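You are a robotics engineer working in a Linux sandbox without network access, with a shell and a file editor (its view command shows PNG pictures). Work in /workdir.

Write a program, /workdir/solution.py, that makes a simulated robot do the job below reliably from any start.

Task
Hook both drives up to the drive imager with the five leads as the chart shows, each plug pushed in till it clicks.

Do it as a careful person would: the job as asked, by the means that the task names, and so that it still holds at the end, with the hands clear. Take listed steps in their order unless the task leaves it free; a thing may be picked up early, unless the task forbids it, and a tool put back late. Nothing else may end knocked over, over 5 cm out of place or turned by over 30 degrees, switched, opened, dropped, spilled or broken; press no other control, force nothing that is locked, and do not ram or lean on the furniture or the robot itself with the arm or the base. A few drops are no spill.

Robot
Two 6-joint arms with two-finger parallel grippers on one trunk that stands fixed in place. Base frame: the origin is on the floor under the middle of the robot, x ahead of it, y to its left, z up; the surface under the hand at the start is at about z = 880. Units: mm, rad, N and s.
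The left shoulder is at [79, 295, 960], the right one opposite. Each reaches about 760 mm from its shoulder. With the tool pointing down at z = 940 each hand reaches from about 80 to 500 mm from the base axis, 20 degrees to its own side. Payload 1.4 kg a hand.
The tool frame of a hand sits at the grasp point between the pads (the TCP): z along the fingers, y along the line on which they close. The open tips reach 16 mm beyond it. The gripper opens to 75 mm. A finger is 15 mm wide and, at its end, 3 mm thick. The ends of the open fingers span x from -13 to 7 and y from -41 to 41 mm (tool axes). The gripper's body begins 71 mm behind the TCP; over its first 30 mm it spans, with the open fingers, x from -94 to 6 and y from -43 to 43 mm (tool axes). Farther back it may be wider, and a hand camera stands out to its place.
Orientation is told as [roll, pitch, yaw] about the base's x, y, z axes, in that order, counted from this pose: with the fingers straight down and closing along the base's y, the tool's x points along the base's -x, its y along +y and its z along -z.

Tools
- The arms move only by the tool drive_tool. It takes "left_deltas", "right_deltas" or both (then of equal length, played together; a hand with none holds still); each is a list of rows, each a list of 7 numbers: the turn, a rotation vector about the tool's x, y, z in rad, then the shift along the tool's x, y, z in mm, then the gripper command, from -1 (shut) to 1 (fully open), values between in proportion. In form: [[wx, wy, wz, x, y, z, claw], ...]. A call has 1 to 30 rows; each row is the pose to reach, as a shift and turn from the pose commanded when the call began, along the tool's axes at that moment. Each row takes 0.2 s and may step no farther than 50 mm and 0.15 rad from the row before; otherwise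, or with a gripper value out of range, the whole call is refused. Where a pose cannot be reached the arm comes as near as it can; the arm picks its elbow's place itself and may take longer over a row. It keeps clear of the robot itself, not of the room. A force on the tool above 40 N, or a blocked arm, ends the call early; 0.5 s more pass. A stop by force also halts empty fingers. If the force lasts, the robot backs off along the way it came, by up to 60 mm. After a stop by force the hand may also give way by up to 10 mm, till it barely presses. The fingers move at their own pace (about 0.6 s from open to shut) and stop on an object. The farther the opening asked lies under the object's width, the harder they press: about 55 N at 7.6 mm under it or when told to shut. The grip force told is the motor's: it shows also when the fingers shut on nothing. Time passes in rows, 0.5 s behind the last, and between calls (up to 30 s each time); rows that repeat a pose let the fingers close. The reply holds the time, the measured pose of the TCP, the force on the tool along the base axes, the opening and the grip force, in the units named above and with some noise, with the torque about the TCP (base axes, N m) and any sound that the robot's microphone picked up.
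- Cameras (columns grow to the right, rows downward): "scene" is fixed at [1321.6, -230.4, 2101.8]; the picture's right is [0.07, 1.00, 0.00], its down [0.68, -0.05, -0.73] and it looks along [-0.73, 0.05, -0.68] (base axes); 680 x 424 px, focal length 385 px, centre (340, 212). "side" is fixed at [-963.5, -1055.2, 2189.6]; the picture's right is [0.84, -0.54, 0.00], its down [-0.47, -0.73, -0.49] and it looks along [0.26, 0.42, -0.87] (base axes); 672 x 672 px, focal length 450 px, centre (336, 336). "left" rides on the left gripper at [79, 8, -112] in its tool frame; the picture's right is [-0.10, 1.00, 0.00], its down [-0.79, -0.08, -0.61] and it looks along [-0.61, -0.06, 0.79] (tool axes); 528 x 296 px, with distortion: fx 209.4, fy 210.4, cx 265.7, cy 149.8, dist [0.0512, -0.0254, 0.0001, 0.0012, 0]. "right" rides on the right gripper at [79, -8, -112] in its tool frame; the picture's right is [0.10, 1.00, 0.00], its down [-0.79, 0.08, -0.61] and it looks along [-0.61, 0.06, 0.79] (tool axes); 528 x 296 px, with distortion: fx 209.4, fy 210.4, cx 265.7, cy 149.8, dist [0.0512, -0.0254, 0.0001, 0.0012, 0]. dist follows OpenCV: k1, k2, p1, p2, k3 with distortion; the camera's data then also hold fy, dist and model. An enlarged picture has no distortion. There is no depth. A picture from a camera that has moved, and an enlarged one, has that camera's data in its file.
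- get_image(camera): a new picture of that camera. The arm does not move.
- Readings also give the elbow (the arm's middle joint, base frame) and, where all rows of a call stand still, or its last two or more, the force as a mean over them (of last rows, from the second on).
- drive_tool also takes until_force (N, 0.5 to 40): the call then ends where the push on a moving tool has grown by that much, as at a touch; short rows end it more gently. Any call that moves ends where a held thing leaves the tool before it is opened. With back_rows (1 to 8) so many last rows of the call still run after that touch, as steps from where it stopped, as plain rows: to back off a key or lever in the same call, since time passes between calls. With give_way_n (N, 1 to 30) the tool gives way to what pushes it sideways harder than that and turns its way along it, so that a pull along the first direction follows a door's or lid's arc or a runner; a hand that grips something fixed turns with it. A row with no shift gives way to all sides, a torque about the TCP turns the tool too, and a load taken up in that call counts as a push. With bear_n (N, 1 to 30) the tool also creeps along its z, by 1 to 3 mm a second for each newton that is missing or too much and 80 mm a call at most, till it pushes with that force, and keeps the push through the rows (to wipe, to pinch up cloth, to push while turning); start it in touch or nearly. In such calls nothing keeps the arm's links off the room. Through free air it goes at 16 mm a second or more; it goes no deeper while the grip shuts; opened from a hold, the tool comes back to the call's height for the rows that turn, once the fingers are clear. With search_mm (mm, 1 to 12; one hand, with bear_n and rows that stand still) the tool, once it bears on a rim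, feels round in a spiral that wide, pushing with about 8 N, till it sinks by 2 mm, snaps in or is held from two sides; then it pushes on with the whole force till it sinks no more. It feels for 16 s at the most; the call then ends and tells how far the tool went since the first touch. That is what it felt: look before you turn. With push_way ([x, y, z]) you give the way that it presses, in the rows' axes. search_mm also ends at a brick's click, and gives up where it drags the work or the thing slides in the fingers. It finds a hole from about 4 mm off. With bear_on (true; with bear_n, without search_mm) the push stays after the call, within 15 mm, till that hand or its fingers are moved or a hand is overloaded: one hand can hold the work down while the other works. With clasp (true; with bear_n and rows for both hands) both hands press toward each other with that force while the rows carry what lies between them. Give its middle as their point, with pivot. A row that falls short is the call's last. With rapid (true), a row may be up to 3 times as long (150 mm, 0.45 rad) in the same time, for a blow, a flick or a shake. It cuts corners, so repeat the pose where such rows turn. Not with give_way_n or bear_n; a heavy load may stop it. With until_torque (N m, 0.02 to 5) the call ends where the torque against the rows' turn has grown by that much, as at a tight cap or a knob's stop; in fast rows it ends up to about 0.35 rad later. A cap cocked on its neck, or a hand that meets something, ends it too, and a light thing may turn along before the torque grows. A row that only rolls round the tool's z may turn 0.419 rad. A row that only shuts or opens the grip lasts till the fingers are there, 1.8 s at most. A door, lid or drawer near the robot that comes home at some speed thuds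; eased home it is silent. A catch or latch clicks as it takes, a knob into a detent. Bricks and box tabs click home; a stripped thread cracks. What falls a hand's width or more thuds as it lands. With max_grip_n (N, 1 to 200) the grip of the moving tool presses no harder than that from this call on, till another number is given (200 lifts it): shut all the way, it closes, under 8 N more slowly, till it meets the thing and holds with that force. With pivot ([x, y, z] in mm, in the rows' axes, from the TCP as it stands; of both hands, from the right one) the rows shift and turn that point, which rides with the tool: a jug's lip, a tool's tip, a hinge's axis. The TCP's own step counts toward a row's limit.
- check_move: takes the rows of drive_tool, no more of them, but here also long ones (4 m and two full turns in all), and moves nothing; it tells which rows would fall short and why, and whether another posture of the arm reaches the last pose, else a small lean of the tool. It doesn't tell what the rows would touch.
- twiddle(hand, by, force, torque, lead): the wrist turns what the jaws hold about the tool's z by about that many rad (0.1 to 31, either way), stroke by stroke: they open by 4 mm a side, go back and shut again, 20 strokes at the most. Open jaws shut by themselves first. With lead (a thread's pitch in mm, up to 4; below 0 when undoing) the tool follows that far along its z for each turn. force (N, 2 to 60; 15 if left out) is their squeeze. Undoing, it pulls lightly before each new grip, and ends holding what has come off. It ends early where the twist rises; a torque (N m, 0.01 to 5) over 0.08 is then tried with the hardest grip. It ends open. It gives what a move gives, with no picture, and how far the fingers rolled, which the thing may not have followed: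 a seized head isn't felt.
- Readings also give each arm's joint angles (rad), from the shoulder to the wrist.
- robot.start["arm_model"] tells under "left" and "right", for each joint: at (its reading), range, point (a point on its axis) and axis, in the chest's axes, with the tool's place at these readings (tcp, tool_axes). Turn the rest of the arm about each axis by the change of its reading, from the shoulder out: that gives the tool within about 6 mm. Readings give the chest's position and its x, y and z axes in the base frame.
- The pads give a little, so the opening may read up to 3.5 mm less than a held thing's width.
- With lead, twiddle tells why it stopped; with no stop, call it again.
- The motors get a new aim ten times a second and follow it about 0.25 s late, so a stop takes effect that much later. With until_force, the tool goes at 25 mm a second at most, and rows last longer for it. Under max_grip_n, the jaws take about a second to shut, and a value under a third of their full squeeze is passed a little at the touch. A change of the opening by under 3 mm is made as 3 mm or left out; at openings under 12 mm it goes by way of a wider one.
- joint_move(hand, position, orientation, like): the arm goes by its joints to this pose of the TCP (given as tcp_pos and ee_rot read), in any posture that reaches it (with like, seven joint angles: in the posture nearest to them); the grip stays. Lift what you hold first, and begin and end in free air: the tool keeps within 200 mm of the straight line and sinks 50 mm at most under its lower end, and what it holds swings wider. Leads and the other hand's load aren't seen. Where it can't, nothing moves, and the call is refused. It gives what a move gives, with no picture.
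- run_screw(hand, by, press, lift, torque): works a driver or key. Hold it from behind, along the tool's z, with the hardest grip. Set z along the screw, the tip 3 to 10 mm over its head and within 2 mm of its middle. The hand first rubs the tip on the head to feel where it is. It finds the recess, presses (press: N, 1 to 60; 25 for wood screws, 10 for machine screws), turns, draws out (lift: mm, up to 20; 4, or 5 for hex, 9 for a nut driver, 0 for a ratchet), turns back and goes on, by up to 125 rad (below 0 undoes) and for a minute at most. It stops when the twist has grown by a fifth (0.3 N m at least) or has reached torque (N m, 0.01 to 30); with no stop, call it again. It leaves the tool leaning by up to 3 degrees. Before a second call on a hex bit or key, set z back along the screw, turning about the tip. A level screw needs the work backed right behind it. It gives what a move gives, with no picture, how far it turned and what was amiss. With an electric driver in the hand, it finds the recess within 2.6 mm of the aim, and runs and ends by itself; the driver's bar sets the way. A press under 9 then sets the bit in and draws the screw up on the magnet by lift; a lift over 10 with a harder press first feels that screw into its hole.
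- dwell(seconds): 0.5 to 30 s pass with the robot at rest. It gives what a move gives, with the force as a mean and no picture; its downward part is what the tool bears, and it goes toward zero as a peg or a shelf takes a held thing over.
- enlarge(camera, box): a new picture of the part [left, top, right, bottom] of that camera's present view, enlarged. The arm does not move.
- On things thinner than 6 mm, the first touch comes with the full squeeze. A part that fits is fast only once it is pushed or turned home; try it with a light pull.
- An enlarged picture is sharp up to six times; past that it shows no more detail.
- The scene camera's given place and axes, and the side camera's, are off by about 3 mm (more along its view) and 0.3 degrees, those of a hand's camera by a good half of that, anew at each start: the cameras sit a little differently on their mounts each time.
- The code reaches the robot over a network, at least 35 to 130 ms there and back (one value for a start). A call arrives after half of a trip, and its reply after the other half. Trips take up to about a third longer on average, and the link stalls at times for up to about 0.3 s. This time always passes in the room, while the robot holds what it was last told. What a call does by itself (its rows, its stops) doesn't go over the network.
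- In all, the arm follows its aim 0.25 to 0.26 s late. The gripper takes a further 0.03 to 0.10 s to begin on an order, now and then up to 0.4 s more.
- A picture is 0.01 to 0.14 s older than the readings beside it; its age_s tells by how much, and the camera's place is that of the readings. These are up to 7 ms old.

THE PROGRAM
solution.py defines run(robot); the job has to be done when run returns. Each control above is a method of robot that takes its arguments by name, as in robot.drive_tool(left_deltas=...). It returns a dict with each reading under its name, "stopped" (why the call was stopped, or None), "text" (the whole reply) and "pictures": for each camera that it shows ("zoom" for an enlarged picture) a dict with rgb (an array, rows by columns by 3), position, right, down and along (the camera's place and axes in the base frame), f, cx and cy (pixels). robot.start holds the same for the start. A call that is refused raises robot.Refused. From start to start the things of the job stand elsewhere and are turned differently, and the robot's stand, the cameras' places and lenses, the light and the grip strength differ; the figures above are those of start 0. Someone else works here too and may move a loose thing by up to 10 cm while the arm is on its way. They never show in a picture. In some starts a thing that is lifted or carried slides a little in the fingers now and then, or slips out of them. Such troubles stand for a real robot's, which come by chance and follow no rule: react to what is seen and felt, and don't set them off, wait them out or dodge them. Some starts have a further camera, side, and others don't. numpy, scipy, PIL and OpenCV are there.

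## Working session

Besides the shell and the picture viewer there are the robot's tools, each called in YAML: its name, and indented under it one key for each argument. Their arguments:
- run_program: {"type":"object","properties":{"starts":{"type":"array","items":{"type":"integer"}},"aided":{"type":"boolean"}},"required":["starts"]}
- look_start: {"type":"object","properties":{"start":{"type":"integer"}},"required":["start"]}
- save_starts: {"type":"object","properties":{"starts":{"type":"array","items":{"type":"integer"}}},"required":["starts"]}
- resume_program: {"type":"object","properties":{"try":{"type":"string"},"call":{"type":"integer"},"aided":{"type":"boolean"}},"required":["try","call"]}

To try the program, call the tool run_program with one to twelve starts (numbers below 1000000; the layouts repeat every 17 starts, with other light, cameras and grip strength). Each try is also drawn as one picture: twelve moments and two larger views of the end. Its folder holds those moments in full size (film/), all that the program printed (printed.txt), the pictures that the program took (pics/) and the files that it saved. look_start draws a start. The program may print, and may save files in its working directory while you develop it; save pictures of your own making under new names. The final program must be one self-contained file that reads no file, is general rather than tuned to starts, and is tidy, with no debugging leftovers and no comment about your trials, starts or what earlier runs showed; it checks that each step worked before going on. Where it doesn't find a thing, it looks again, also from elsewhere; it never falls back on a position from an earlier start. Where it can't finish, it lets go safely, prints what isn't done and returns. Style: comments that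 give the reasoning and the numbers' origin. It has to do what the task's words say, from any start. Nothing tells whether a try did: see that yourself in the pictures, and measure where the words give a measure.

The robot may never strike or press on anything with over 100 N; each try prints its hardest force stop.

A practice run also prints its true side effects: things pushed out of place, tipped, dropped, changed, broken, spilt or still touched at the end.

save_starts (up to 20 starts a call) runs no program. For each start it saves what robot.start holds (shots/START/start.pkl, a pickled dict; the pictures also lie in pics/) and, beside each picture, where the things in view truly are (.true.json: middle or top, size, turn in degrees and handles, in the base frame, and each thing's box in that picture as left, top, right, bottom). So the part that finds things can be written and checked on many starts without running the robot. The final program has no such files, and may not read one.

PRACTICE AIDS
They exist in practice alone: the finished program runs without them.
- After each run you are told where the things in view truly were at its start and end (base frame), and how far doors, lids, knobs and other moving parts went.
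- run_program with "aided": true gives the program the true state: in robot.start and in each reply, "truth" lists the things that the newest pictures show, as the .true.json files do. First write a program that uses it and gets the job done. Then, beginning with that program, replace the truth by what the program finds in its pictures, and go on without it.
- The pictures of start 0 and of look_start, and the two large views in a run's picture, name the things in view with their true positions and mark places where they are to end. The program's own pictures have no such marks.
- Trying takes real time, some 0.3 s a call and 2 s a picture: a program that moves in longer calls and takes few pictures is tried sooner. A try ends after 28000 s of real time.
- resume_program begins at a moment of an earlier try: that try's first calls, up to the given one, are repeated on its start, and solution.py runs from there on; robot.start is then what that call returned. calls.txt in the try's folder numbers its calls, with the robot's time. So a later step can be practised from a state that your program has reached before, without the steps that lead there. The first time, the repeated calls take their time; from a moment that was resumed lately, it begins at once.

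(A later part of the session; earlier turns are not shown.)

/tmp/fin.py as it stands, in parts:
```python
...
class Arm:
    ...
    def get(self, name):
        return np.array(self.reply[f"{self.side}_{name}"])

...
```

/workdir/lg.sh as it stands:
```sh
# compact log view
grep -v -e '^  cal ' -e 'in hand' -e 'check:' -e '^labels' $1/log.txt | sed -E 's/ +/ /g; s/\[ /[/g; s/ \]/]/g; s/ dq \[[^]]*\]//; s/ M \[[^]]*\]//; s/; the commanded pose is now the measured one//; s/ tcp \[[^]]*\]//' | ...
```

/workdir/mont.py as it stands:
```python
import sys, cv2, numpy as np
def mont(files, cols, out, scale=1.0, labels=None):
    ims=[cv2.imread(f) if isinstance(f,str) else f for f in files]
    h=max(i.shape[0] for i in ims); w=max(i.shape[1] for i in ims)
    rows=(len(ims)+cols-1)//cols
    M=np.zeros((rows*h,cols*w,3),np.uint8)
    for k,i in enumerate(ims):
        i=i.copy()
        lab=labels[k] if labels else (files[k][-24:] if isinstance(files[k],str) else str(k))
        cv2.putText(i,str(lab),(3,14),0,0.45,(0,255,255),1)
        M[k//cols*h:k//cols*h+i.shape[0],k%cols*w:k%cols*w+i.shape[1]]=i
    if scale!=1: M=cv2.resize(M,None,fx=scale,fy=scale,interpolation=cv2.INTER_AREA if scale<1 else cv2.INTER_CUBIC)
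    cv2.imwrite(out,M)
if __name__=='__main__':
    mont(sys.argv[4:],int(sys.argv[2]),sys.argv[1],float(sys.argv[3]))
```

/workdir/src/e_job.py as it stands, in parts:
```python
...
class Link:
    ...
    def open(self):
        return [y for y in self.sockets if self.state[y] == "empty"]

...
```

```bash
cd /workdir && cat src/b2_plug.py && sh lg.sh runs/063_start260 150 | tail -90
```

```text
# ---------------------------------------------------------------- the plugs

# A plug's frame lies in the middle of its body, x toward its tip, z across its flat faces.
KIND = {"yellow": "power", "red": "data", "blue": "data", "green": "serial"}
WIDTH = {"power": 24.0, "data": 15.0, "serial": 12.0}
TIP = {"power": (19.2, 3.5), "data": (10.5, 3.2), "serial": (7.5, 6.0)}
HALF_BODY, THICKNESS, TIP_LENGTH, BOOT_LENGTH, CHAMFER = 14.0, 11.0, 7.0, 8.0, 1.5
BOOT_RADII, CORD_RADIUS = (4.0, 3.0), 2.0
# The way from the mat's hue to each lead's, and how far along it a pixel is half in.
HUE = {"blue": ((-0.2, 0.98), 0.16), "green": ((-0.6, -0.8), 0.36),
       "red": ((0.99, 0.1), 0.62), "yellow": ((0.1, -0.99), 0.62)}


def hue_of(rgb):
    """ln(red / green) and ln(blue / green): shade doesn't change them, a colour cast only adds to them."""
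    return np.log((rgb[..., ::2] + 6.0) / (rgb[..., 1:2] + 6.0))


def commonest_hue(rgb):
    """The hue of the largest share of these pixels. A camera's cast can give grey things the hue that
    the blue mat has in another camera, so the mat is known by its extent alone."""
    hue = hue_of(rgb).reshape(-1, 2)
    counts, *edges = np.histogram2d(*hue.T, bins=100, range=[(-1, 1)] * 2)
    peak = np.unravel_index(ndimage.gaussian_filter(counts, 1.5).argmax(), counts.shape)
    near = np.linalg.norm(hue - [edge[k:k + 2].mean() for edge, k in zip(edges, peak)], axis=1) < 0.06
    return np.median(hue[near] if near.any() else hue, axis=0).astype(np.float32)


def colour_maps(rgb, mat):
    """How surely (0 to 1) each pixel has each lead's colour, is black, or shows the mat."""
    hue = hue_of(rgb) - mat
    a, b = hue[..., 0], hue[..., 1]
    sector = {"blue": b > 0.6 * a, "green": (a < 0) & (b < 0.2 * a),
              "red": b > -0.7 * a, "yellow": (a > 0) & (b < -0.9 * a)}
    maps = {colour: np.clip(hue @ np.array(way, np.float32) / half - 0.5, 0, 1) * sector[colour]
            for colour, (way, half) in HUE.items()}
    maps["mat"] = np.clip(2 - np.hypot(a, b) / 0.06, 0, 1)
    bare = maps["mat"] > 0.5
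    level = np.median(rgb[bare].max(1)) if bare.mean() > 0.05 else 130.0
    maps["black"] = np.clip(np.log(level / (rgb.max(2) + 1)) - 0.3, 0, 1).astype(np.float32)
    return maps


def plug_parts(kind):
    """The corners of three convex solids: boot, body and tip."""
    signs = np.array([(x, y, z) for x in (-1, 1) for y in (-1, 1) for z in (-1, 1)])
    half = np.array([HALF_BODY, WIDTH[kind] / 2, THICKNESS / 2])
    body = np.vstack([signs * (half - CHAMFER * (1 - e)) for e in np.eye(3)])
    tip = signs * np.r_[TIP_LENGTH, TIP[kind]] / 2 + [HALF_BODY + TIP_LENGTH / 2, 0, 0]
    boot = np.array([(x, r * np.cos(a), r * np.sin(a)) for a in np.arange(10) * np.pi / 5
                     for x, r in zip((-HALF_BODY, -HALF_BODY - BOOT_LENGTH), BOOT_RADII)])
    return boot, body, tip


PARTS = {kind: plug_parts(kind) for kind in WIDTH}
# The ways in which a plug can rest: its roll and pitch, its height over the lowest that these allow,
# how unsure such a guess is (rad and mm), and a handicap.
RESTS = [(0, 0, 0, (0.1, 0.06, 0.3, 5, 5, 1.5), 0.0),              # flat
         (np.pi / 2, 0, 0, (0.1, 0.3, 0.06, 5, 1.5, 5), 0.08),     # on its side
         (0, 0.42, 0, (0.2, 0.2, 0.3, 4, 5, 3), 0.08),             # on its tip, held up by the cord
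         (0, 0, 2.5, (0.35, 0.25, 0.3, 5, 5, 2), 0.12),            # across a cord
         (0.8, 0, 0, (0.3, 0.3, 0.3, 5, 4, 4), 0.12),              # on either long edge, held by a twisted cord
         (-0.8, 0, 0, (0.3, 0.3, 0.3, 5, 4, 4), 0.12)]


def plug_outline(view, plug, kind):
    """Points on the plug's visible outlines (its own frame), their pixels, the inward normals
    there, and which of them belong to the coloured body."""
    to_camera = inv(view.camera) @ plug
    eye = inv(to_camera)[:3, 3]
    order = (0, 1, 2) if eye[0] < -HALF_BODY else (2, 1, 0) if eye[0] > HALF_BODY else (1, 0, 2)
    mm = view.f / max(to_camera[2, 3], 1)
    found, nearer = [], []
    for k in order:
        corners = PARTS[kind][k]
        uv = view.pixels(apply(to_camera, corners))
        ring = cv2.convexHull(uv.astype(np.float32), returnPoints=False).ravel()
        side = uv[np.roll(ring, -1)] - uv[ring]
        length = np.linalg.norm(side, axis=1) + 1e-9
        inward = side[:, ::-1] * [-1, 1] / length[:, None]
        ends = np.cumsum(length)
        run = np.arange(0.5 * mm, ends[-1], mm)
        i = np.searchsorted(ends, run)
        share = ((ends[i] - run) / length[i])[:, None]
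        points = corners[ring][i] * share + corners[np.roll(ring, -1)][i] * (1 - share)
        pixels = view.pixels(apply(to_camera, points))
        keep = points[:, 0] > -HALF_BODY - BOOT_LENGTH + 0.5       # the cord leaves there
        for start, normal in nearer:
            keep &= ((pixels[:, None] - start) * normal).sum(2).min(1) < -0.5 * mm
        nearer.append((uv[ring], inward))
        found.append(np.c_[points, pixels, inward[i], np.full(len(i), k == 1)][keep])
    points, pixels, inward, coloured = np.split(np.vstack(found), [3, 5, 7], axis=1)
    return points, pixels, inward, coloured[:, 0] > 0


def fit_plug(view, colour, plug, spread, reach_mm=3.0):
    """Refine a plug's pose on its outlines. spread is the covariance of the guess's error (a twist
    in its own frame). Gives the pose and the share of the outline that was found."""
    stiffness, error = np.linalg.inv(spread), np.zeros(6)
    mm = view.f / max(apply(inv(view.camera), plug[:3, 3])[2], 1)
    noise = max(0.5, 0.15 * mm)
    for reach in np.maximum(mm * np.geomspace(reach_mm, 0.6, 6), 2.0):
        now = plug @ twist(error)
        points, uv, inward, coloured = plug_outline(view, now, KIND[colour])
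        # The maps tell which edge is the plug's, the picture itself tells exactly where it is.
        gate = np.where(coloured[:, None], *(rises(view.maps[c], uv, inward, reach, 2) for c in (colour, "black")))
        contrast = np.linalg.norm(rises(view.soft, uv, inward, reach), axis=2)
        offset, rise = nearest_peaks(np.clip(2 * gate - 0.2, 0, 1) * np.sqrt(contrast))
        usable = view.inside(uv) & (rise > 0.8)
        to_camera = inv(view.camera) @ now
        grad = normal_flow(view, apply(to_camera, points), inward)[:, 3:] @ to_camera[:3, :3]
        J, change = np.c_[np.cross(points, grad), grad], np.zeros(6)
        for scale in np.array([2.0, 1.4, 1.0, 1.0]) * max(reach / 4, noise):
            miss = offset - J @ change
            weight = usable / (1 + (miss / scale) ** 2) ** 2 / scale**2 / 3
            change = np.linalg.solve(J.T @ (J * weight[:, None]) + stiffness,
                                     J.T @ (weight * offset) - stiffness @ error)
        error = untwist(twist(error) @ twist(change))
    return plug @ twist(error), np.mean(usable & (np.abs(miss) < 2.2 * noise))


def lying(x, y, yaw, kind, roll=0.0, pitch=0.0):
    """The pose of a plug that rests on the bench."""
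    rot = turn("ZYX", [yaw, pitch, roll])
    return pose(rot, (x, y, -(np.vstack(PARTS[kind]) @ rot[2]).min()))


def cord_leaves(view, colour, plug):
    """How much more of the lead's colour lies behind the boot than ahead of the tip (-1 to 1)."""
    def most(x):
        across = [[(x * (HALF_BODY + 8 + d), y, -1) for y in np.linspace(-d, d, 7) / 2] for d in (3, 5, 8, 11)]
        return sample(view.maps[colour], view.project(apply(plug, across))).max(1).mean()
    return most(-1) - most(1)


def plug_at(view, colour, near, yaws=np.arange(24) * np.pi / 12):
    """The plug of this colour that lies within 11 mm of a point: its pose and how well it fits."""
    kind, mm = KIND[colour], view.f / apply(inv(view.camera), near)[2]
    maps = [cv2.GaussianBlur(view.maps[c], (0, 0), 0.8 * mm) for c in (colour, "black")]
    shifts = np.stack(np.meshgrid(*[np.arange(-11, 11.3, 1.6)] * 2), -1).reshape(-1, 2) * mm

    def best_shifted(plug):
        """The guess moved to where its outline has most colour just inside and least just outside."""
        _, uv, inward, coloured = plug_outline(view, plug, kind)
        inner, outer = (np.where(coloured[:, None], *(sample(m, line[:, None] + shifts) for m in maps))
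                        for line in (uv + 1.5 * mm * inward, uv - 1.5 * mm * inward))
        score = (inner - outer).mean(0)
        middle = view.on_level(view.project(plug[:3, 3]) + shifts[score.argmax()], plug[2, 3])
        plug = pose(plug[:3, :3], middle if np.isfinite(middle).all() else plug[:3, 3])
        return score.max() + 0.2 * cord_leaves(view, colour, plug), plug

    best = (None, 0.0)
    for roll, pitch, raised, spread, handicap in RESTS:
        if best[1] + handicap < 1:
            guesses = [shift(z=raised) @ lying(*near[:2], yaw, kind, roll, pitch) for yaw in yaws]
            _, guess = max(map(best_shifted, guesses), key=lambda found: found[0])
            plug, share = fit_plug(view, colour, guess, np.diag(np.square(spread)), 4)
            if share - handicap > best[1]:
                best = plug, share
    return best
 short 5.2 [-0.91 -1.72] F [-5. 0.1 8.7]
117 down right [-128.4 -101.1 31.1] [51.1 -21.3 -44.2] cmd-read [-0.7 0.5 -9.4] F [-5. 0.1 8.7] w 34.2 0.0 
118 shut right [-127.6 -100.9 30.] [51. -21.5 -44.4] cmd-read [-1.4 0.3 -8.3] F [-1.2 -0.8 4.4] w 24.5 51.5 
 PUSH FAILED False
 short 0.3 [-0.52 -0.76] F [0.2 -0.1 0.7]
131 seen blue (-64,-297,0) (-72,-229,4) [300, 300] | yellow (-113,-108,30 ROLL-58) [276]
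PLACE yellow [-113.1 -108.3 12.4] ypr [30.3 0.5 -58.3] to [-90. -53. 5.5] ypr [51.6 0. 0.] right [0.3, False] -1
 hover [-112.9 -108.2 13.6] ypr [29.8 -0.1 -59.8] 0.9823008849557522
 short 1.1 [-0.13 -0.99] F [-0.6 0.2 0.4]
 short -1.5 [0.08 -1.08] F [-1.1 -0.1 0.1]
138 down right [-117.2 -115.9 24.6] [25. -17.1 16.6] cmd-read [-1. -0.8 -2.1] F [-1.1 -0.1 0.1] w 21.2 0.1 
139 shut right [-117.1 -116.3 24.3] [25. -16.8 16.7] cmd-read [-1.1 -0.3 -1.8] F [-0.4 0. 0.1] w 10.1 51.6 
 short 1.2 [-0.29 -0.46] F [0.9 0. -0.3]
 short -1.5 [-0.89 -0.65] F [-0.5 -0.1 0.6]
150 seen blue (-70,-230,6) (-62,-297,0) [300, 276] | yellow (-69,-92,9 ROLL-54) [282]
SWING yellow right [-107.77 -143.5] 54.0 [-215.6 -148.1 21.] ypr [-126.1 0. -180.]
 cord offset [-30. 15.] 0.63
 short 4.2 [-0.46 -1.2] F [-1.4 -0.5 3.5]
 short 4.0 [-0.35 -1.31] F [-1.2 -0.5 6.1]
 short 3.8 [-0.35 -1.41] F [-2.5 -0.9 7.]
158 down right [-137.9 -128.9 19.8] [75.8 0.1 -0.] cmd-read [-0.2 -0.3 -10.7] F [-2.5 -0.9 7.] w 21.6 0.1 
159 shut right [-136.8 -128.8 19.6] [75.7 0.1 -0.2] cmd-read [-1.3 -0.5 -10.5] F [-0.8 0. 7.] w 0.0 3.5 
 in slit 0.0
RESYNC [-1.34 -0.54 -10.49] True
168 seen blue (-64,-297,0) (-72,-230,6) [300, 300] | yellow (-114,-88,23 ROLL-70) [276]
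PLACE yellow [-115. -89. 12.2] ypr [23.3 -0.8 109.6] to [-150. -35. 5.5] ypr [51.6 0. 0.] right [0.3, False] 1
 hover [-115.5 -88.9 14.] ypr [22.6 0.2 -69.6] 1.0
 short -0.1 [1.37 -1.53] F [-3.4 -1. 0.9]
175 down right [-120. -94.3 26.2] [20.6 -17.3 5.8] cmd-read [-1.3 1.4 -1.5] F [-3.4 -1. 0.9] w 21.2 0.2 
176 shut right [-121.2 -94.4 25.1] [20.6 -17. 5.8] cmd-read [-0.2 1.5 -0.3] F [-0.2 -0.3 0.2] w 10.1 51.8 
 short 0.9 [-1.96 -1.19] F [-0.8 -0.4 0.4]
186 seen blue (-65,-297,0) (-71,-231,10) [300, 300] | yellow (-173,-93,53 ROLL-73) [276]
PLACE yellow [-173.5 -93.6 12.4] ypr [53.7 -0.2 106.6] to [-130. -53. 5.5] ypr [51.6 0. 0.] right [0.3, False] -1
 hover [-174.3 -92.6 13.6] ypr [53.3 0. -73.1] 0.9741379310344828
 short 1.0 [0.81 0.33] F [0. 0.8 0.3]
 short -1.1 [0.92 0.82] F [0. -0.5 0.9]
194 down right [-177.1 -97.7 24.5] [52.6 -17.1 2.5] cmd-read [-1.5 0.4 -1.4] F [0. -0.5 0.9] w 20.9 0.1 
195 shut right [-177.2 -97. 24.7] [52.7 -17.2 2.5] cmd-read [-1.4 -0.3 -1.6] F [-0.6 -0.7 0.6] w 10.1 52.2 
 short 0.8 [-1.22 -0.96] F [-0.8 -0.5 -0.1]
FELL SHORT [-7.93 1.67 46.16]
RESYNC [-7.93 1.67 46.16] True
FELL SHORT [-28.16 -68. 203.31]
RESYNC [-28.16 -68. 203.31] True
RESYNC REFUSED it found no way there; nothing moved
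206 seen yellow (-105,-79,-156 ROLL56) [42]
NO DRAW 0
PLACE yellow [-105. -79.5 12.4] ypr [-156.2 0.8 56.3] to [-110. -371. 5.5] ypr [-51.6 0. 0.] right [0.0, True] -1
RESYNC [-2.98 -1.93 -2.99] False
 hover [-110.6 -81.9 13.9] ypr [-150.2 0.4 53.5] 0.6507936507936508
221 seen blue (-64,-297,0) (-71,-232,12) [300, 300] | yellow (-109,-81,29 ROLL-52) [282]
PLUG yellow [-109.3 -81.8 12.6] ypr [29.8 0.5 -52.9] to -45 right tilt 0.5
 hover [-109.4 -80.8 14.5] ypr [29. 0.1 -53.7] 0.9453125
 short 4.8 [0.62 -0.63] F [-2. 0.4 3.6]
 short 4.7 [0.8 -0.93] F [-2. 0. 4.7]
 short 4.5 [0.82 -0.93] F [-4.6 -0.1 7.2]
227 down right [-119.2 -76.9 30.5] [48.7 -21.8 -44.1] cmd-read [-0.3 -1.2 -11.2] F [-4.6 -0.1 7.2] w 33.5 0.0 
228 shut right [-118.9 -75.1 27.5] [48.7 -22.3 -43.6] cmd-read [-0.6 -3. -8.2] F [-1.7 0.3 3.5] w 23.4 52.4 
 tip [-15.7 2.8 4.] ypr [0.2 -1.2 -3.5] miss [3.78 -4.1] aim [0. 0.7]
 tip [0.8 -0.1 -0.2] ypr [0. 0.2 0.6] miss [-0.11 -0.12] aim [0. 0.7]
 push 18 None 1.7 [-2.1 -0.5 -2.3]
 push 26 snap 7.8 [-2.5 1.4 0.5]
 push 18 None 8.1 [1. 2.7 -1.6]
 PUSH OK
253 seen blue (-71,-232,9) (-65,-297,0) [300, 300]
PLUG blue [-71.8 -232.1 5.4] ypr [9.9 -0.9 -0.1] to -92 right tilt 0.5
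 hover [-72.9 -232.2 7.1] ypr [10.1 -0. -0.1] 0.9902912621359223
 short 1.5 [-0.53 0.63] F [-1.5 0.1 3.5]
 short 1.2 [-0.53 0.44] F [-3.4 0. 7.8]
258 down right [-80.3 -233. 20.2] [10. -29. -0.1] cmd-read [-0.5 0.3 -5.8] F [-3.4 0. 7.8] w 25.2 0.1 
259 shut right [-79.8 -233. 20.3] [9.9 -28.8 -0.1] cmd-read [-1. 0.3 -5.9] F [-4.2 -0.4 6.7] w 14.0 51.9 
 tip [-13.5 1.2 1.8] ypr [0.1 -0.5 -0.9] miss [1.94 -5.1] aim [0. 0.7]
 tip [1.4 0.5 -0.5] ypr [-0.3 0.4 -0.2] miss [0.41 -0.09] aim [0. 0.7]
 push 18 None 5.1 [-0.7 1.4 -1.9]
 push 26 snap 8.0 [-1.7 0.2 -4.1]
 push 18 None 8.4 [-0.4 1.9 -1.3]
 PUSH OK
277 seen blue (-71,-264,-51) [300]
PLUG blue [-71.4 -264.5 5.3] ypr [-51.5 -0. 2.9] to -229.0 right tilt 0.5
 hover [-72. -264.3 7.1] ypr [-52.1 0. 0.2] 1.0
 short 1.8 [0.62 0.18] F [-0.4 0.5 1.9]
 short 1.5 [0.72 0.66] F [-2.2 0.2 5.4]
282 down right [-75.6 -258.2 20.6] [-51.9 -28.4 0.2] cmd-read [-0.8 -0.9 -5.4] F [-2.2 0.2 5.4] w 25.2 0.3 
283 shut right [-76. -258.7 20.7] [-51.9 -28.6 -0.] cmd-read [-0.4 -0.4 -5.5] F [-1.4 0.8 4.5] w 14.0 51.7 
 tip [-12.2 0.7 3.6] ypr [-0.8 -0.5 -0.2] miss [1.32 -2.79] aim [0. 0.7]
 tip [0.3 0.6 0.] ypr [0.4 1.5 -0.1] miss [0.6 -0.17] aim [0. 0.7]
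 push 18 None 4.7 [-0.3 0.6 -1.2]
 push 26 snap 7.1 [-1.1 0.9 -0.6]
 push 18 None 7.1 [0.9 0.8 -5.1]
 PUSH OK
RESULT [{177.0: 'home', 3: 'home'}, {210.0: 'home', 43: 'home'}, {249.0: 'home', 90: 'home'}, {-45: 'home', -185.0: 'home'}, {-92: 'home', -229.0: 'ho
```

```bash
cd /workdir && sh lg.sh runs/063_start260 150 | head -75; ls runs/063_start260 runs/063_start260/film
```

```text
RESYNC [0. 0. 0.] False
RESYNC [-0.1 0. -0.] False
 in socket yellow -185 [-0.2 -0. 0.1] ypr [-0.1 -1.2 0.4] 0.83
22 seen blue (-65,-298,0) (-73,-230,1) [300, 300] | yellow (-85,-112,14 ROLL-38) [282]
PLUG yellow [-85.8 -112.5 12.3] ypr [14.5 0.5 -38.7] to -45 right tilt 0.5
 hover [-86. -111.7 13.6] ypr [13.8 0.3 -39.6] 0.9453125
 short 3.6 [-1.62 -1.1] F [-1.7 -2.2 3.4]
 short 3.4 [-1.52 -1.31] F [-3. 0. 5.6]
 short 3.2 [-1.14 -2.04] F [-4.7 -1. 8.5]
28 down right [-95.3 -109.7 29.2] [27.3 -25.4 -29.1] cmd-read [-0.2 0.7 -10.1] F [-4.7 -1. 8.5] w 33.8 0.1 
29 shut right [-94.5 -109.5 28.8] [27.6 -25.4 -29.2] cmd-read [-0.9 0.5 -9.7] F [-2.2 -1.7 5.5] w 25.6 52.2 
36 seen blue (-65,-297,0) (-72,-229,2) [300, 300] | yellow (-82,-114,16 ROLL-51) [282]
PLUG yellow [-82.8 -114.8 12.4] ypr [16.9 0.1 -51.1] to -45 right tilt 0.5
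 hover [-83.5 -114.2 14.6] ypr [16.5 0. -52.5] 0.9126984126984127
 short 6.0 [-0.38 -1.86] F [-2. -0.6 4.]
 short 5.8 [-0.26 -1.96] F [-3.7 -0.9 6.4]
 short 5.7 [-0.44 -1.69] F [-4.1 -0.2 7.]
42 down right [-93.2 -109.2 31.8] [36.1 -21.8 -43.5] cmd-read [0.8 0.5 -11.8] F [-4.1 -0.2 7.] w 33.8 0.0 
48 seen blue (-63,-297,0) (-72,-230,2) [300, 300] | yellow (-81,-115,19 ROLL-57) [276]
SWING yellow right [-112.85 -185.22] 66.0 [-206.8 -149.9 21.] ypr [-126.1 0. -180.]
 cord offset [-26. 8.] 0.71
 short 4.8 [0.14 -1.74] F [-0.7 -0.4 4.]
 short 4.4 [0.24 -1.94] F [-1.4 0.9 6.9]
55 down right [-138.2 -178.2 20.4] [67.9 -0.3 -0.3] cmd-read [-1.6 -0.5 -8.1] F [-1.4 0.9 6.9] w 22.0 0.0 
56 shut right [-137.2 -178.4 20.4] [67.7 -0. -0.4] cmd-read [-2.6 -0.4 -8.1] F [0.1 0.1 7.1] w 0.0 40.5 
 in slit 0.0
RESYNC [-2.63 -0.37 -8.13] True
65 seen blue (-65,-297,0) (-73,-229,2) [300, 300] | yellow (-110,-132,21 ROLL-62) [270]
PLACE yellow [-110.8 -132.7 12.2] ypr [21.6 0.8 -62.2] to [-110. -35. 5.5] ypr [51.6 0. 0.] right [0.3, False] -1
 hover [-111.7 -131.8 14.2] ypr [21. -0.1 -63.6] 0.9734513274336283
 short -0.1 [0.21 -2.06] F [-0.6 -0.3 -0.3]
71 down right [-117.1 -138.9 26.5] [17.2 -16.9 12.8] cmd-read [-1.5 0.1 -1.2] F [-0.6 -0.3 -0.3] w 20.9 0.1 
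72 shut right [-117.8 -138.9 25.5] [17.1 -17. 12.8] cmd-read [-0.8 0.1 -0.2] F [0.2 0.6 1.2] w 10.1 52.4 
 short -0.8 [-1.37 -1.17] F [-0.2 -0.4 0.4]
82 seen blue (-64,-297,0) (-72,-230,5) [300, 300] | yellow (-90,-77,22 ROLL-49) [288]
PLUG yellow [-90.3 -77. 12.] ypr [22.6 1.9 -49.2] to -45 right tilt 0.5
 hover [-90.1 -76.8 13.9] ypr [21.8 -0.2 -51.1] 0.968503937007874
 short 6.0 [-0.07 -1.97] F [-2.7 0. 4.8]
 short 5.9 [-0.19 -1.8] F [-3.8 -0.6 5.]
 short 5.7 [-0.12 -1.72] F [-4.4 -0.5 7.8]
88 down right [-100.1 -73.1 31.2] [41.1 -22.5 -42.3] cmd-read [-0.1 -0.8 -13.7] F [-4.4 -0.5 7.8] w 33.8 0.0 
94 seen blue (-72,-230,5) (-64,-297,0) [300, 276] | yellow (-88,-79,23 ROLL-55) [288]
SWING yellow right [-119.53 -149.78] 66.0 [-206.8 -149.9 21.] ypr [-126.1 0. -180.]
 cord offset [-26. 5.] 0.71
 short 4.3 [0.79 -0.47] F [-0.4 -1.2 4.7]
 short 4.1 [0.79 -0.37] F [-1.2 -1.3 6.5]
 short 4.0 [0.79 -0.48] F [-1.1 -1.2 8.]
102 down right [-144.4 -144.3 20.] [68.6 -0.1 -0.3] cmd-read [-1.3 0.2 -11.5] F [-1.1 -1.2 8.] w 21.6 0.5 
103 shut right [-144.7 -143.9 20.] [68.9 0.2 -0.3] cmd-read [-1. -0.2 -11.5] F [-0.3 -0.2 7.2] w 0.4 3.9 
 in slit 0.0
RESYNC [-1.01 -0.22 -11.45] True
112 seen blue (-65,-297,0) (-72,-230,4) [300, 300] | yellow (-116,-104,32 ROLL-52) [282]
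PLUG yellow [-116.1 -104.8 11.7] ypr [32.2 0.4 -52.2] to -45 right tilt 0.5
 hover [-116.7 -103.7 14.4] ypr [31.3 0. -53.3] 0.9523809523809523
 short 5.5 [-1. -1.7] F [-2.6 -0.3 5.5]
 short 5.2 [-0.91 -1.72] F [-5. 0.1 8.7]
117 down right [-128.4 -101.1 31.1] [51.1 -21.3 -44.2] cmd-read [-0.7 0.5 -9.4] F [-5. 0.1 8.7] w 34.2 0.0 
118 shut right [-127.6 -100.9 30.] [51. -21.5 -44.4] cmd-read [-1.4 0.3 -8.3] F [-1.2 -0.8 4.4] w 24.5 51.5 
 PUSH FAILED False
 short 0.3 [-0.52 -0.76] F [0.2 -0.1 0.7]
131 seen blue (-64,-297,0) (-72,-229,4) [300, 300] | yellow (-113,-108,30 ROLL-58) [276]
PLACE yellow [-113.1 -108.3 12.4] ypr [30.3 0.5 -58.3] to [-90. -53. 5.5] ypr [51.6 0. 0.] right [0.3, False] -1
 hover [-112.9 -108.2 13.6] ypr [29.8 -0.1 -59.8] 0.9823008849557522
 short 1.1 [-0.13 -0.99] F [-0.6 0.2 0.4]
 short -1.5 [0.08 -1.08] F [-1.1 -0.1 0.1]
138 down right [-117.2 -115.9 24.6] [25. -17.1 16.6] cmd-read [-1. -0.8 -2.1] F [-1.1 -0.1 0.1] w 21.2 0.1 
139 shut right [-117.1 -116.3 24.3] [25. -16.8 16.7] cmd-read [-1.1 -0.3 -1.8] F [-0.4 0. 0.1] w 10.1 51.6 
 short 1.2 [-0.29 -0.46] F [0.9 0. -0.3]
 short -1.5 [-0.89 -0.65] F [-0.5 -0.1 0.6]
150 seen blue (-70,-230,6) (-62,-297,0) [300, 276] | yellow (-69,-92,9 ROLL-54) [282]
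SWING yellow right [-107.77 -143.5] 54.0 [-215.6 -148.1 21.] ypr [-126.1 0. -180.]
 cord offset [-30. 15.] 0.63
 short 4.2 [-0.46 -1.2] F [-1.4 -0.5 3.5]
 short 4.0 [-0.35 -1.31] F [-1.2 -0.5 6.1]
 short 3.8 [-0.35 -1.41] F [-2.5 -0.9 7.]
runs/063_start260:
calls.txt
film
film.png
log.txt
pics
plan022.png
plan036.png
plan048.png
plan065.png
plan082.png
plan094.png
plan112.png
plan131.png
plan150.png
plan168.png
plan186.png
plan206.png
plan221.png
plan253.png
plan277.png
printed.txt
rec.jsonl
solution.py
start.pkl
views.jsonl

runs/063_start260/film:
00_0s.png
01_52s.png
02_89s.png
03_116s.png
04_178s.png
05_252s.png
06_355s.png
07_495s.png
08_681s.png
09_799s.png
10_937s.png
11_1082s.png
```

```bash
cd /workdir && grep -n -A14 '^118 ' runs/063_start260/log.txt | cut -c1-170; grep -n -B3 -A14 'FELL SHORT \[ *-7' runs/063_start260/log.txt | cut -c1-170; sed -n '192,206p' runs/063_start260/calls.txt | cut -c1-200; cat pic.py | head -30
```

```text
78:118    shut right [-127.6 -100.9   30. ] [ 51.  -21.5 -44.4] cmd-read [-1.4  0.3 -8.3] dq [ -7  17   6 -23 -27   8] F [-1.2 -0.8  4.4] M [-0.06  0.08 -0.02] w 24.5 51.
79-    in hand [ 1.5  1.1 21.4] ypr [-179.   -31.8  175.9] 0.52
80-  PUSH FAILED False
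81-    short 0.3 [-0.52 -0.76] F [ 0.2 -0.1  0.7]
82-  cal fit 0.99 [-0.12  0.07  0.02  0.19 -0.07 -0.26]
83-131 seen blue (-64,-297,0) (-72,-229,4) [300, 300] | yellow (-113,-108,30 ROLL-58) [276]
84-PLACE yellow [-113.1 -108.3   12.4] ypr [ 30.3   0.5 -58.3] to [-90.  -53.    5.5] ypr [51.6  0.   0. ] right [0.3, False] -1
85-  cal fit 0.83 [-0.06 -0.15  0.12 -1.78  1.21 -0.42]
86-   hover [-112.9 -108.2   13.6] ypr [ 29.8  -0.1 -59.8] 0.9823008849557522
87-    short 1.1 [-0.13 -0.99] F [-0.6  0.2  0.4]
88-    short -1.5 [ 0.08 -1.08] F [-1.1 -0.1  0.1]
89-138    down right [-117.2 -115.9   24.6] [ 25.  -17.1  16.6] cmd-read [-1.  -0.8 -2.1] dq [ 0  6 -1  1  2  0] F [-1.1 -0.1  0.1] M [-0.01  0.03  0.  ] w 21.2 0.1  
90-139    shut right [-117.1 -116.3   24.3] [ 25.  -16.8  16.7] cmd-read [-1.1 -0.3 -1.8] dq [ 2  3  4 -6  3  1] F [-0.4  0.   0.1] M [ 0.02  0.01 -0.01] w 10.1 51.6  
91-    short 1.2 [-0.29 -0.46] F [ 0.9  0.  -0.3]
92-    short -1.5 [-0.89 -0.65] F [-0.5 -0.1  0.6]
121-194    down right [-177.1  -97.7   24.5] [ 52.6 -17.1   2.5] cmd-read [-1.5  0.4 -1.4] dq [ 2  3  5 -8 -3  3] F [ 0.  -0.5  0.9] M [ 0.   -0.02  0.01] w 20.9 0.1  
122-195    shut right [-177.2  -97.    24.7] [ 52.7 -17.2   2.5] cmd-read [-1.4 -0.3 -1.6] dq [ 0  3  6 -8 -3  3] F [-0.6 -0.7  0.6] M [-0.01  0.01  0.01] w 10.1 52.2  
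123-    short 0.8 [-1.22 -0.96] F [-0.8 -0.5 -0.1]
124:FELL SHORT [-7.93  1.67 46.16]
125-RESYNC [-7.93  1.67 46.16] True
126-FELL SHORT [-28.16 -68.   203.31]
127-RESYNC [-28.16 -68.   203.31] True
128-RESYNC REFUSED it found no way there; nothing moved
129-  cal fit 0.85 [ 0.25  0.47 -0.2   0.94 -0.28 -0.28]
130-206 seen yellow (-105,-79,-156 ROLL56) [42]
131-NO DRAW 0
132-PLACE yellow [-105.   -79.5   12.4] ypr [-156.2    0.8   56.3] to [-110.  -371.     5.5] ypr [-51.6   0.    0. ] right [0.0, True] -1
133-RESYNC [-2.98 -1.93 -2.99] False
134-  cal fit 0.91 [-0.2  -0.05 -0.09 -0.63  0.64 -0.38]
135-   hover [-110.6  -81.9   13.9] ypr [-150.2    0.4   53.5] 0.6507936507936508
136-  cal fit 0.99 [-0.16 -0.05  0.25  0.3   0.13 -0.01]
137-221 seen blue (-64,-297,0) (-71,-232,12) [300, 300] | yellow (-109,-81,29 ROLL-52) [282]
138-PLUG yellow [-109.3  -81.8   12.6] ypr [ 29.8   0.5 -52.9] to -45 right tilt 0.5
192 328.5 s drive_tool
193 328.6 s enlarge
194 334.3 s drive_tool
195 334.4 s enlarge
196 334.6 s enlarge
197 337.1 s drive_tool
198 338.4 s drive_tool
199 339.8 s drive_tool
200 340.8 s drive_tool
201 345.8 s drive_tool
202 345.9 s enlarge
203 346.1 s enlarge
204 348.8 s drive_tool
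205 348.8 s enlarge
206 349.0 s enlarge
import sys,glob,json,re,os
from mont import mont
import subprocess
def pics(run):
    # map call number -> zoom picture
    R=[json.loads(l) for l in open(run+'/rec.jsonl')]
    calls=[r['n'] for r in R if r['call']=='enlarge']
    files=sorted(glob.glob(run+'/pics/*_zoom.png'),key=lambda f:int(os.path.basename(f).split('_')[0]))
    return dict(zip(calls,files))
if __name__=='__main__':
    run=sys.argv[1]; m=pics(run); fs=[]
    for a in sys.argv[4:]:
        if a.startswith('p'): fs.append(f'{run}/plan{int(a[1:]):03d}.png')
        else: fs.append(m[min(c for c in m if c>=int(a))])
    print(fs)
    subprocess.run(['python3','mont.py','v/m.png',sys.argv[2],sys.argv[3],*fs])
```

```bash
cd /workdir && python3 - <<'E'
import json
R=[json.loads(l) for l in open('runs/063_start260/rec.jsonl')]
for r in R:
    if 195<=r['n']<=215:
        print(r['n'], r['call'], {k:(v if not isinstance(v,list) else len(v)) for k,v in r.get('args',{}).items()} if isinstance(r.get('args'),dict) else '', [ (k,r[k]) for k in r if k in('stopped',)], str({k:r[k] for k in r if 'right' in k and ('tcp' in k or 'rot' in k or 'joint' in k)})[:230])
print(R[194].keys())
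E
cat src/dbg.py | head -50
```

```text
195 drive_tool  [] {}
196 drive_tool  [] {}
197 drive_tool  [] {}
198 drive_tool  [] {}
199 drive_tool  [] {}
200 drive_tool  [] {}
201 joint_move  [] {}
202 drive_tool  [] {}
203 enlarge  [] {}
204 enlarge  [] {}
205 drive_tool  [] {}
206 enlarge  [] {}
207 check_move  [] {}
208 check_move  [] {}
209 check_move  [] {}
210 check_move  [] {}
211 check_move  [] {}
212 drive_tool  [] {}
213 joint_move  [] {}
214 enlarge  [] {}
215 enlarge  [] {}
dict_keys(['n', 'call', 'kw', 'r', 'text'])

import json, pickle, builtins, sys, traceback
np.set_printoptions(suppress=True, linewidth=200, precision=2)
def log(*a):
    with open('log.txt','a') as f: builtins.print(*a,file=f)
class Rec:
    def __init__(s,robot): pickle.dump(robot.start,open('start.pkl','wb')); s.robot=robot; s.start=robot.start; s.Refused=robot.Refused; s.n=0
    def __getattr__(s,name):
        def f(**kw):
            r=getattr(s.robot,name)(**kw); s.n+=1; s.last=r
            with open('rec.jsonl','a') as fh:
                fh.write(json.dumps({'n':s.n,'call':name,'kw':kw,'r':{k:v for k,v in r.items() if k not in('pictures','text')},'text':r['text'][:300]},default=lambda o:o.tolist())+'\n')
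            return r
        return f
def state(A,tag=''):
    T=A.tool(); e=Rotation.from_matrix(T[:3,:3]@DOWN).as_euler('ZYX',degrees=True)
    q=inverse(A.sign,A.read())[0]; qt=inverse(A.sign,A.told)[0]
    extra={k:v for k,v in A.reply.items() if not k.startswith(('left','right','chest','pictures','text','clock','stopped','truth','arm_model','stops so far'))}
    log(A.robot.n,tag,A.side,T[:3,3].round(1),e.round(1),'cmd-read',(A.told-A.read())[:3,3].round(1),'dq',np.round((qt-q)*1000).astype(int),'F',A.get('wrist_force'),'M',A.get('ft_torque'),'w',A.get('width'),A.get('finger_force'),A.reply['stopped'] or '',extra or '')
def outside(robot,X,r,cams=('scene',)):
    for cam in cams:
        p=robot.start['pictures'][cam] if cam in robot.start['pictures'] else robot.get_image(camera=cam)['pictures'][cam]
        d=np.array(X,float)-p['position']; u,v=p['cx']+p['f']*(d@p['right'])/(d@p['along']), p['cy']+p['f']*(d@p['down'])/(d@p['along'])
        h=r*p['f']/np.linalg.norm(d); H,W=p['rgb'].shape[:2]
        robot.enlarge(camera=cam,box=[int(max(0,u-h)),int(max(0,v-h*H/W)),int(min(W,u+h)),int(min(H,v+h*H/W))])
def pstr(T):
    return f"{T[:3,3].round(1)} ypr {Rotation.from_matrix(T[:3,:3]).as_euler('ZYX',degrees=True).round(1)}"
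def overlay(view,plugs,name=None,k=2,devices=False):
    im=cv2.resize(view.rgb[:,:,::-1].astype(np.uint8),None,fx=k,fy=k,interpolation=cv2.INTER_CUBIC)
    for colour,T,*rest in plugs:
        _,uv,_,c=plug_outline(view,T,KIND[colour])
        for p,cc in zip(uv,c): cv2.circle(im,tuple(np.clip((p*k-0.5)*8,-9e4,9e4).round().astype(int).tolist()),7,(255,255,255) if cc else (255,0,255),-1,cv2.LINE_AA,3)
        if rest: cv2.putText(im,'%.2f'%rest[0],tuple(np.clip(view.project(T[:3,3])*k,-9e3,9e3).astype(int).tolist()),0,0.4,(255,255,0),1)
    if devices:
        for p in device_edges_in(view,view.camera,np.zeros(view.size[::-1],np.float32))[1]: cv2.circle(im,tuple(((p*k-0.5)*8).round().astype(int).tolist()),6,(0,255,0),-1,cv2.LINE_AA,3)
    if name: cv2.imwrite(name,im)
    return im
def keep(view,name):
    with open(name+'.pkl','wb') as f: pickle.dump({'rgb':view.rgb.astype(np.uint8),'f':view.f,'cx':view.centre[0],'cy':view.centre[1],'camera':view.camera,'mat':view.mat,'hidden':getattr(view,'hidden',np.zeros(1)).astype(bool)},f)
def draw_plan(P,plugs=(),cords=(),name=None,marks=()):
    im=np.zeros(P.grain.shape+(3,),np.float32); im[P.grain<3]=40; im+=P.maps['mat'][...,None]*50
    for c,bgr in (('blue',(255,90,0)),('green',(0,220,0)),('red',(0,0,255)),('yellow',(0,220,220))):
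        m=P.maps[c][...,None]; im=im*(1-m)+m*np.array(bgr)
    im=im[::-1,::-1].astype(np.uint8).copy()
    def px(p): return tuple(int(round(8*a)) for a in ((GRID[0,-1,1]-p[1])/CELL,(GRID[-1,0,0]-p[0])/CELL))
    for c,T,*sh in plugs:
        w=WIDTH[KIND[c]]/2; pts=[px(p) for p in apply(T,[(-14,-w,0),(14,-w,0),(24,0,0),(14,w,0),(-14,w,0)])]
        cv2.polylines(im,[np.array(pts)],True,(255,255,255) if abs(T[2,2])>0.8 else (255,0,255),1,cv2.LINE_AA,3)
        if sh: cv2.putText(im,'%d'%(100*sh[0]),tuple(a//8+4 for a in pts[2]),0,0.33,(255,255,255))
    for c in cords:
```

```bash
cd /workdir && python3 - <<'E'
import json
R=[json.loads(l) for l in open('runs/063_start260/rec.jsonl')]
for r in R:
    if 195<=r['n']<=213 and r['call']!='enlarge':
        q=r['r']
        print(r['n'], r['call'], len(r['kw'].get('right_deltas',[])), q.get('right_tcp_pos'), q.get('right_ee_rot'), q.get('right_joint angles'), q.get('right_wrist_force'), q.get('stopped'), r['text'][:110].replace('\n',' '))
E
cat src/a_geom.py | sed -n 55,122p
```

```text
195 drive_tool 3 [302.3, -122.6, 764.1] [0.023, -0.321, 0.89] [0.611, 0.368, 0.0, 2.358, 0.112, 1.463, -0.267] [-0.6, -0.7, 0.6] None clock: 945.0 left_tcp_pos: [235.0, 372.6, 1140.6] left_ee_rot: [0.0, -0.598, 0.398] left_wrist_force: [0.1, -0
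196 drive_tool 20 [332.4, -74.4, 791.8] [-1.002, -0.248, 1.14] [1.101, 0.646, 0.0, 2.155, 0.035, 2.562, -0.068] [-0.3, -0.1, 0.0] None clock: 949.7 left_tcp_pos: [235.0, 372.7, 1140.6] left_ee_rot: [0.0, -0.598, 0.398] left_wrist_force: [0.4, 0.
197 drive_tool 8 [330.8, -76.2, 769.9] [-1.002, -0.239, 1.141] [1.103, 0.717, 0.0, 2.157, -0.031, 2.562, -0.07] [-0.8, -0.5, -0.1] None clock: 951.9 left_tcp_pos: [235.0, 372.7, 1140.6] left_ee_rot: [0.0, -0.598, 0.398] left_wrist_force: [0.4, 0.
198 drive_tool 1 [330.8, -76.3, 769.5] [-1.0, -0.239, 1.141] [1.103, 0.719, 0.0, 2.157, -0.031, 2.56, -0.07] [1.3, -0.5, -0.2] None clock: 952.7 left_tcp_pos: [235.0, 372.7, 1140.6] left_ee_rot: [0.0, -0.598, 0.398] left_wrist_force: [-0.7, -
199 drive_tool 3 [330.8, -76.3, 769.5] [-1.0, -0.239, 1.141] [1.103, 0.719, 0.0, 2.157, -0.031, 2.56, -0.07] [0.8, 0.2, 0.4] None clock: 953.9 left_tcp_pos: [235.0, 372.7, 1140.6] left_ee_rot: [0.0, -0.598, 0.398] left_wrist_force: [0.2, -0
200 drive_tool 5 [311.1, -71.9, 790.7] [-0.995, -0.232, 1.141] [1.161, 0.644, 0.0, 2.149, 0.145, 2.569, 0.033] [0.1, 0.1, -0.9] None clock: 954.9 left_tcp_pos: [235.0, 372.7, 1140.6] left_ee_rot: [0.0, -0.598, 0.398] left_wrist_force: [-0.4, 0
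201 joint_move 0 [311.4, -72.1, 790.4] [-0.995, -0.232, 1.141] [1.159, 0.646, 0.0, 2.149, 0.141, 2.569, 0.031] [0.2, 0.1, 0.1] None clock: 955.7 left_tcp_pos: [235.0, 372.7, 1140.6] left_ee_rot: [0.0, -0.598, 0.398] left_wrist_force: [-0.5, 0
202 drive_tool 13 [310.1, -73.2, 794.2] [-0.978, -0.236, 1.122] [1.155, 0.627, 0.0, 2.142, 0.183, 2.555, 0.056] [-0.5, 2.2, -1.8] None clock: 957.1 left_tcp_pos: [235.0, 372.6, 1140.6] left_ee_rot: [0.0, -0.598, 0.398] left_wrist_force: [0.1, -0
205 drive_tool 2 [310.4, -73.7, 794.3] [-0.977, -0.239, 1.126] [1.154, 0.623, 0.0, 2.149, 0.173, 2.555, 0.051] [-0.7, 0.3, 0.2] None clock: 958.9 left_tcp_pos: [235.0, 372.7, 1140.6] left_ee_rot: [0.0, -0.598, 0.398] left_wrist_force: [-0.1, 0
207 check_move 2 None None None None None every row is in reach
208 check_move 2 None None None None None every row is in reach
209 check_move 2 None None None None None every row is in reach
210 check_move 2 None None None None None every row is in reach
211 check_move 2 None None None None None every row is in reach
212 drive_tool 15 [386.9, -105.1, 791.5] [0.304, -0.033, 0.382] [0.405, 0.731, 0.0, 1.627, 0.744, 1.267, 0.023] [0.2, -0.1, 0.2] None clock: 968.8 left_tcp_pos: [235.0, 372.7, 1140.6] left_ee_rot: [0.0, -0.598, 0.398] left_wrist_force: [-0.3, -
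213 joint_move 0 [386.7, -105.0, 791.7] [0.303, -0.033, 0.384] [0.405, 0.731, 0.0, 1.627, 0.745, 1.267, 0.023] [0.6, 0.4, 0.3] None clock: 969.6 left_tcp_pos: [235.0, 372.7, 1140.6] left_ee_rot: [0.0, -0.598, 0.398] left_wrist_force: [-0.3, 0


def wrap(angle):
    return (angle + np.pi) % (2 * np.pi) - np.pi


DOWN = np.diag([-1.0, 1.0, -1.0])  # the tool's axes with the fingers straight down


def tool_pose(pos, yaw, tilt):
    """Fingers closing level, leaning forward by tilt, the hand facing yaw."""
    return pose(turn("ZY", [yaw, -tilt]) @ DOWN, pos)


# ---------------------------------------------------------------- the arm's geometry

# Link lengths from the joint axes in robot.start["arm_model"].
SHOULDER_OUT, UPPER_ARM, FOREARM, WRIST_LINK = 20.0, 264.0, 252.3, 74.0
FOREARM_CRANK = 0.24                     # the elbow reads this with the arm straight
WRIST_IN_TOOL = np.array([-44.1, 0.0, -166.3])
# The joints' ranges with a little to spare (the first is kept to the front); the straight arm
# is 516 mm long.
JOINT_LOW = np.array([-1.3, -1.48, 0.1, -1.48, 0.1, -2.0])
JOINT_HIGH = np.array([1.45, 2.0, 2.99, 1.48, 3.04, 2.0])
MOST_STRETCH = 505.0


def arm_root(sign):
    return np.array([60.0, 300.0 * sign, 960.0])


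def arm_frames(sign, q):
    """The tool's pose, and a point and the direction of each joint's axis (base frame)."""
    swing = turn("z", -sign * q[0])
    points = [arm_root(sign), arm_root(sign) + swing[:, 0] * SHOULDER_OUT]
    angles = q[1], q[1] + q[2] - FOREARM_CRANK, q[1] + q[2] + q[3]
    for length, angle in zip((UPPER_ARM, FOREARM, WRIST_LINK), angles):
        points.append(points[-1] + swing @ [length * np.sin(angle), 0, length * np.cos(angle)])
    pitched = swing @ turn("y", angles[2] - np.pi)
    rot = pitched @ turn("XZ", [sign * (q[4] - np.pi / 2), sign * q[5]]) @ DOWN
    axes = [(0, 0, -sign)] + [swing[:, 1]] * 3 + [sign * pitched[:, 0], -sign * rot[:, 2]]
    return pose(rot, points[-1] - rot @ WRIST_IN_TOOL), np.array(points + points[-1:]), np.array(axes)


def forward(sign, q):
    return arm_frames(sign, q)[0]


def inverse(sign, T):
    """The joint angles for a tool pose, and how far the arm is stretched for it (mm)."""
    wrist = apply(T, WRIST_IN_TOOL) - arm_root(sign)
    swing = np.arctan2(wrist[1], wrist[0])
    pitch, lean, roll = Rotation.from_matrix(turn("z", -swing) @ T[:3, :3] @ DOWN).as_euler("YXZ")
    out = np.hypot(*wrist[:2]) - SHOULDER_OUT + WRIST_LINK * np.sin(pitch)
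    up = wrist[2] + WRIST_LINK * np.cos(pitch)
    stretch = np.hypot(out, up)
    bend = np.arccos(np.clip((stretch**2 - UPPER_ARM**2 - FOREARM**2) / (2 * UPPER_ARM * FOREARM), -1, 1))
    lift = np.arctan2(out, up) - np.arctan2(FOREARM * np.sin(bend), UPPER_ARM + FOREARM * np.cos(bend))
    elbow = bend + FOREARM_CRANK
    return np.array([-sign * swing, lift, elbow, np.pi + pitch - lift - elbow,
                     np.pi / 2 + sign * lean, sign * roll]), stretch


def jacobian(sign, q, point):
    """Turn (rad) and shift (mm) of a point that rides on the tool, for each joint's turn."""
    _, points, axes = arm_frames(sign, q)
    return np.c_[axes, np.cross(axes, point - points)].T
```

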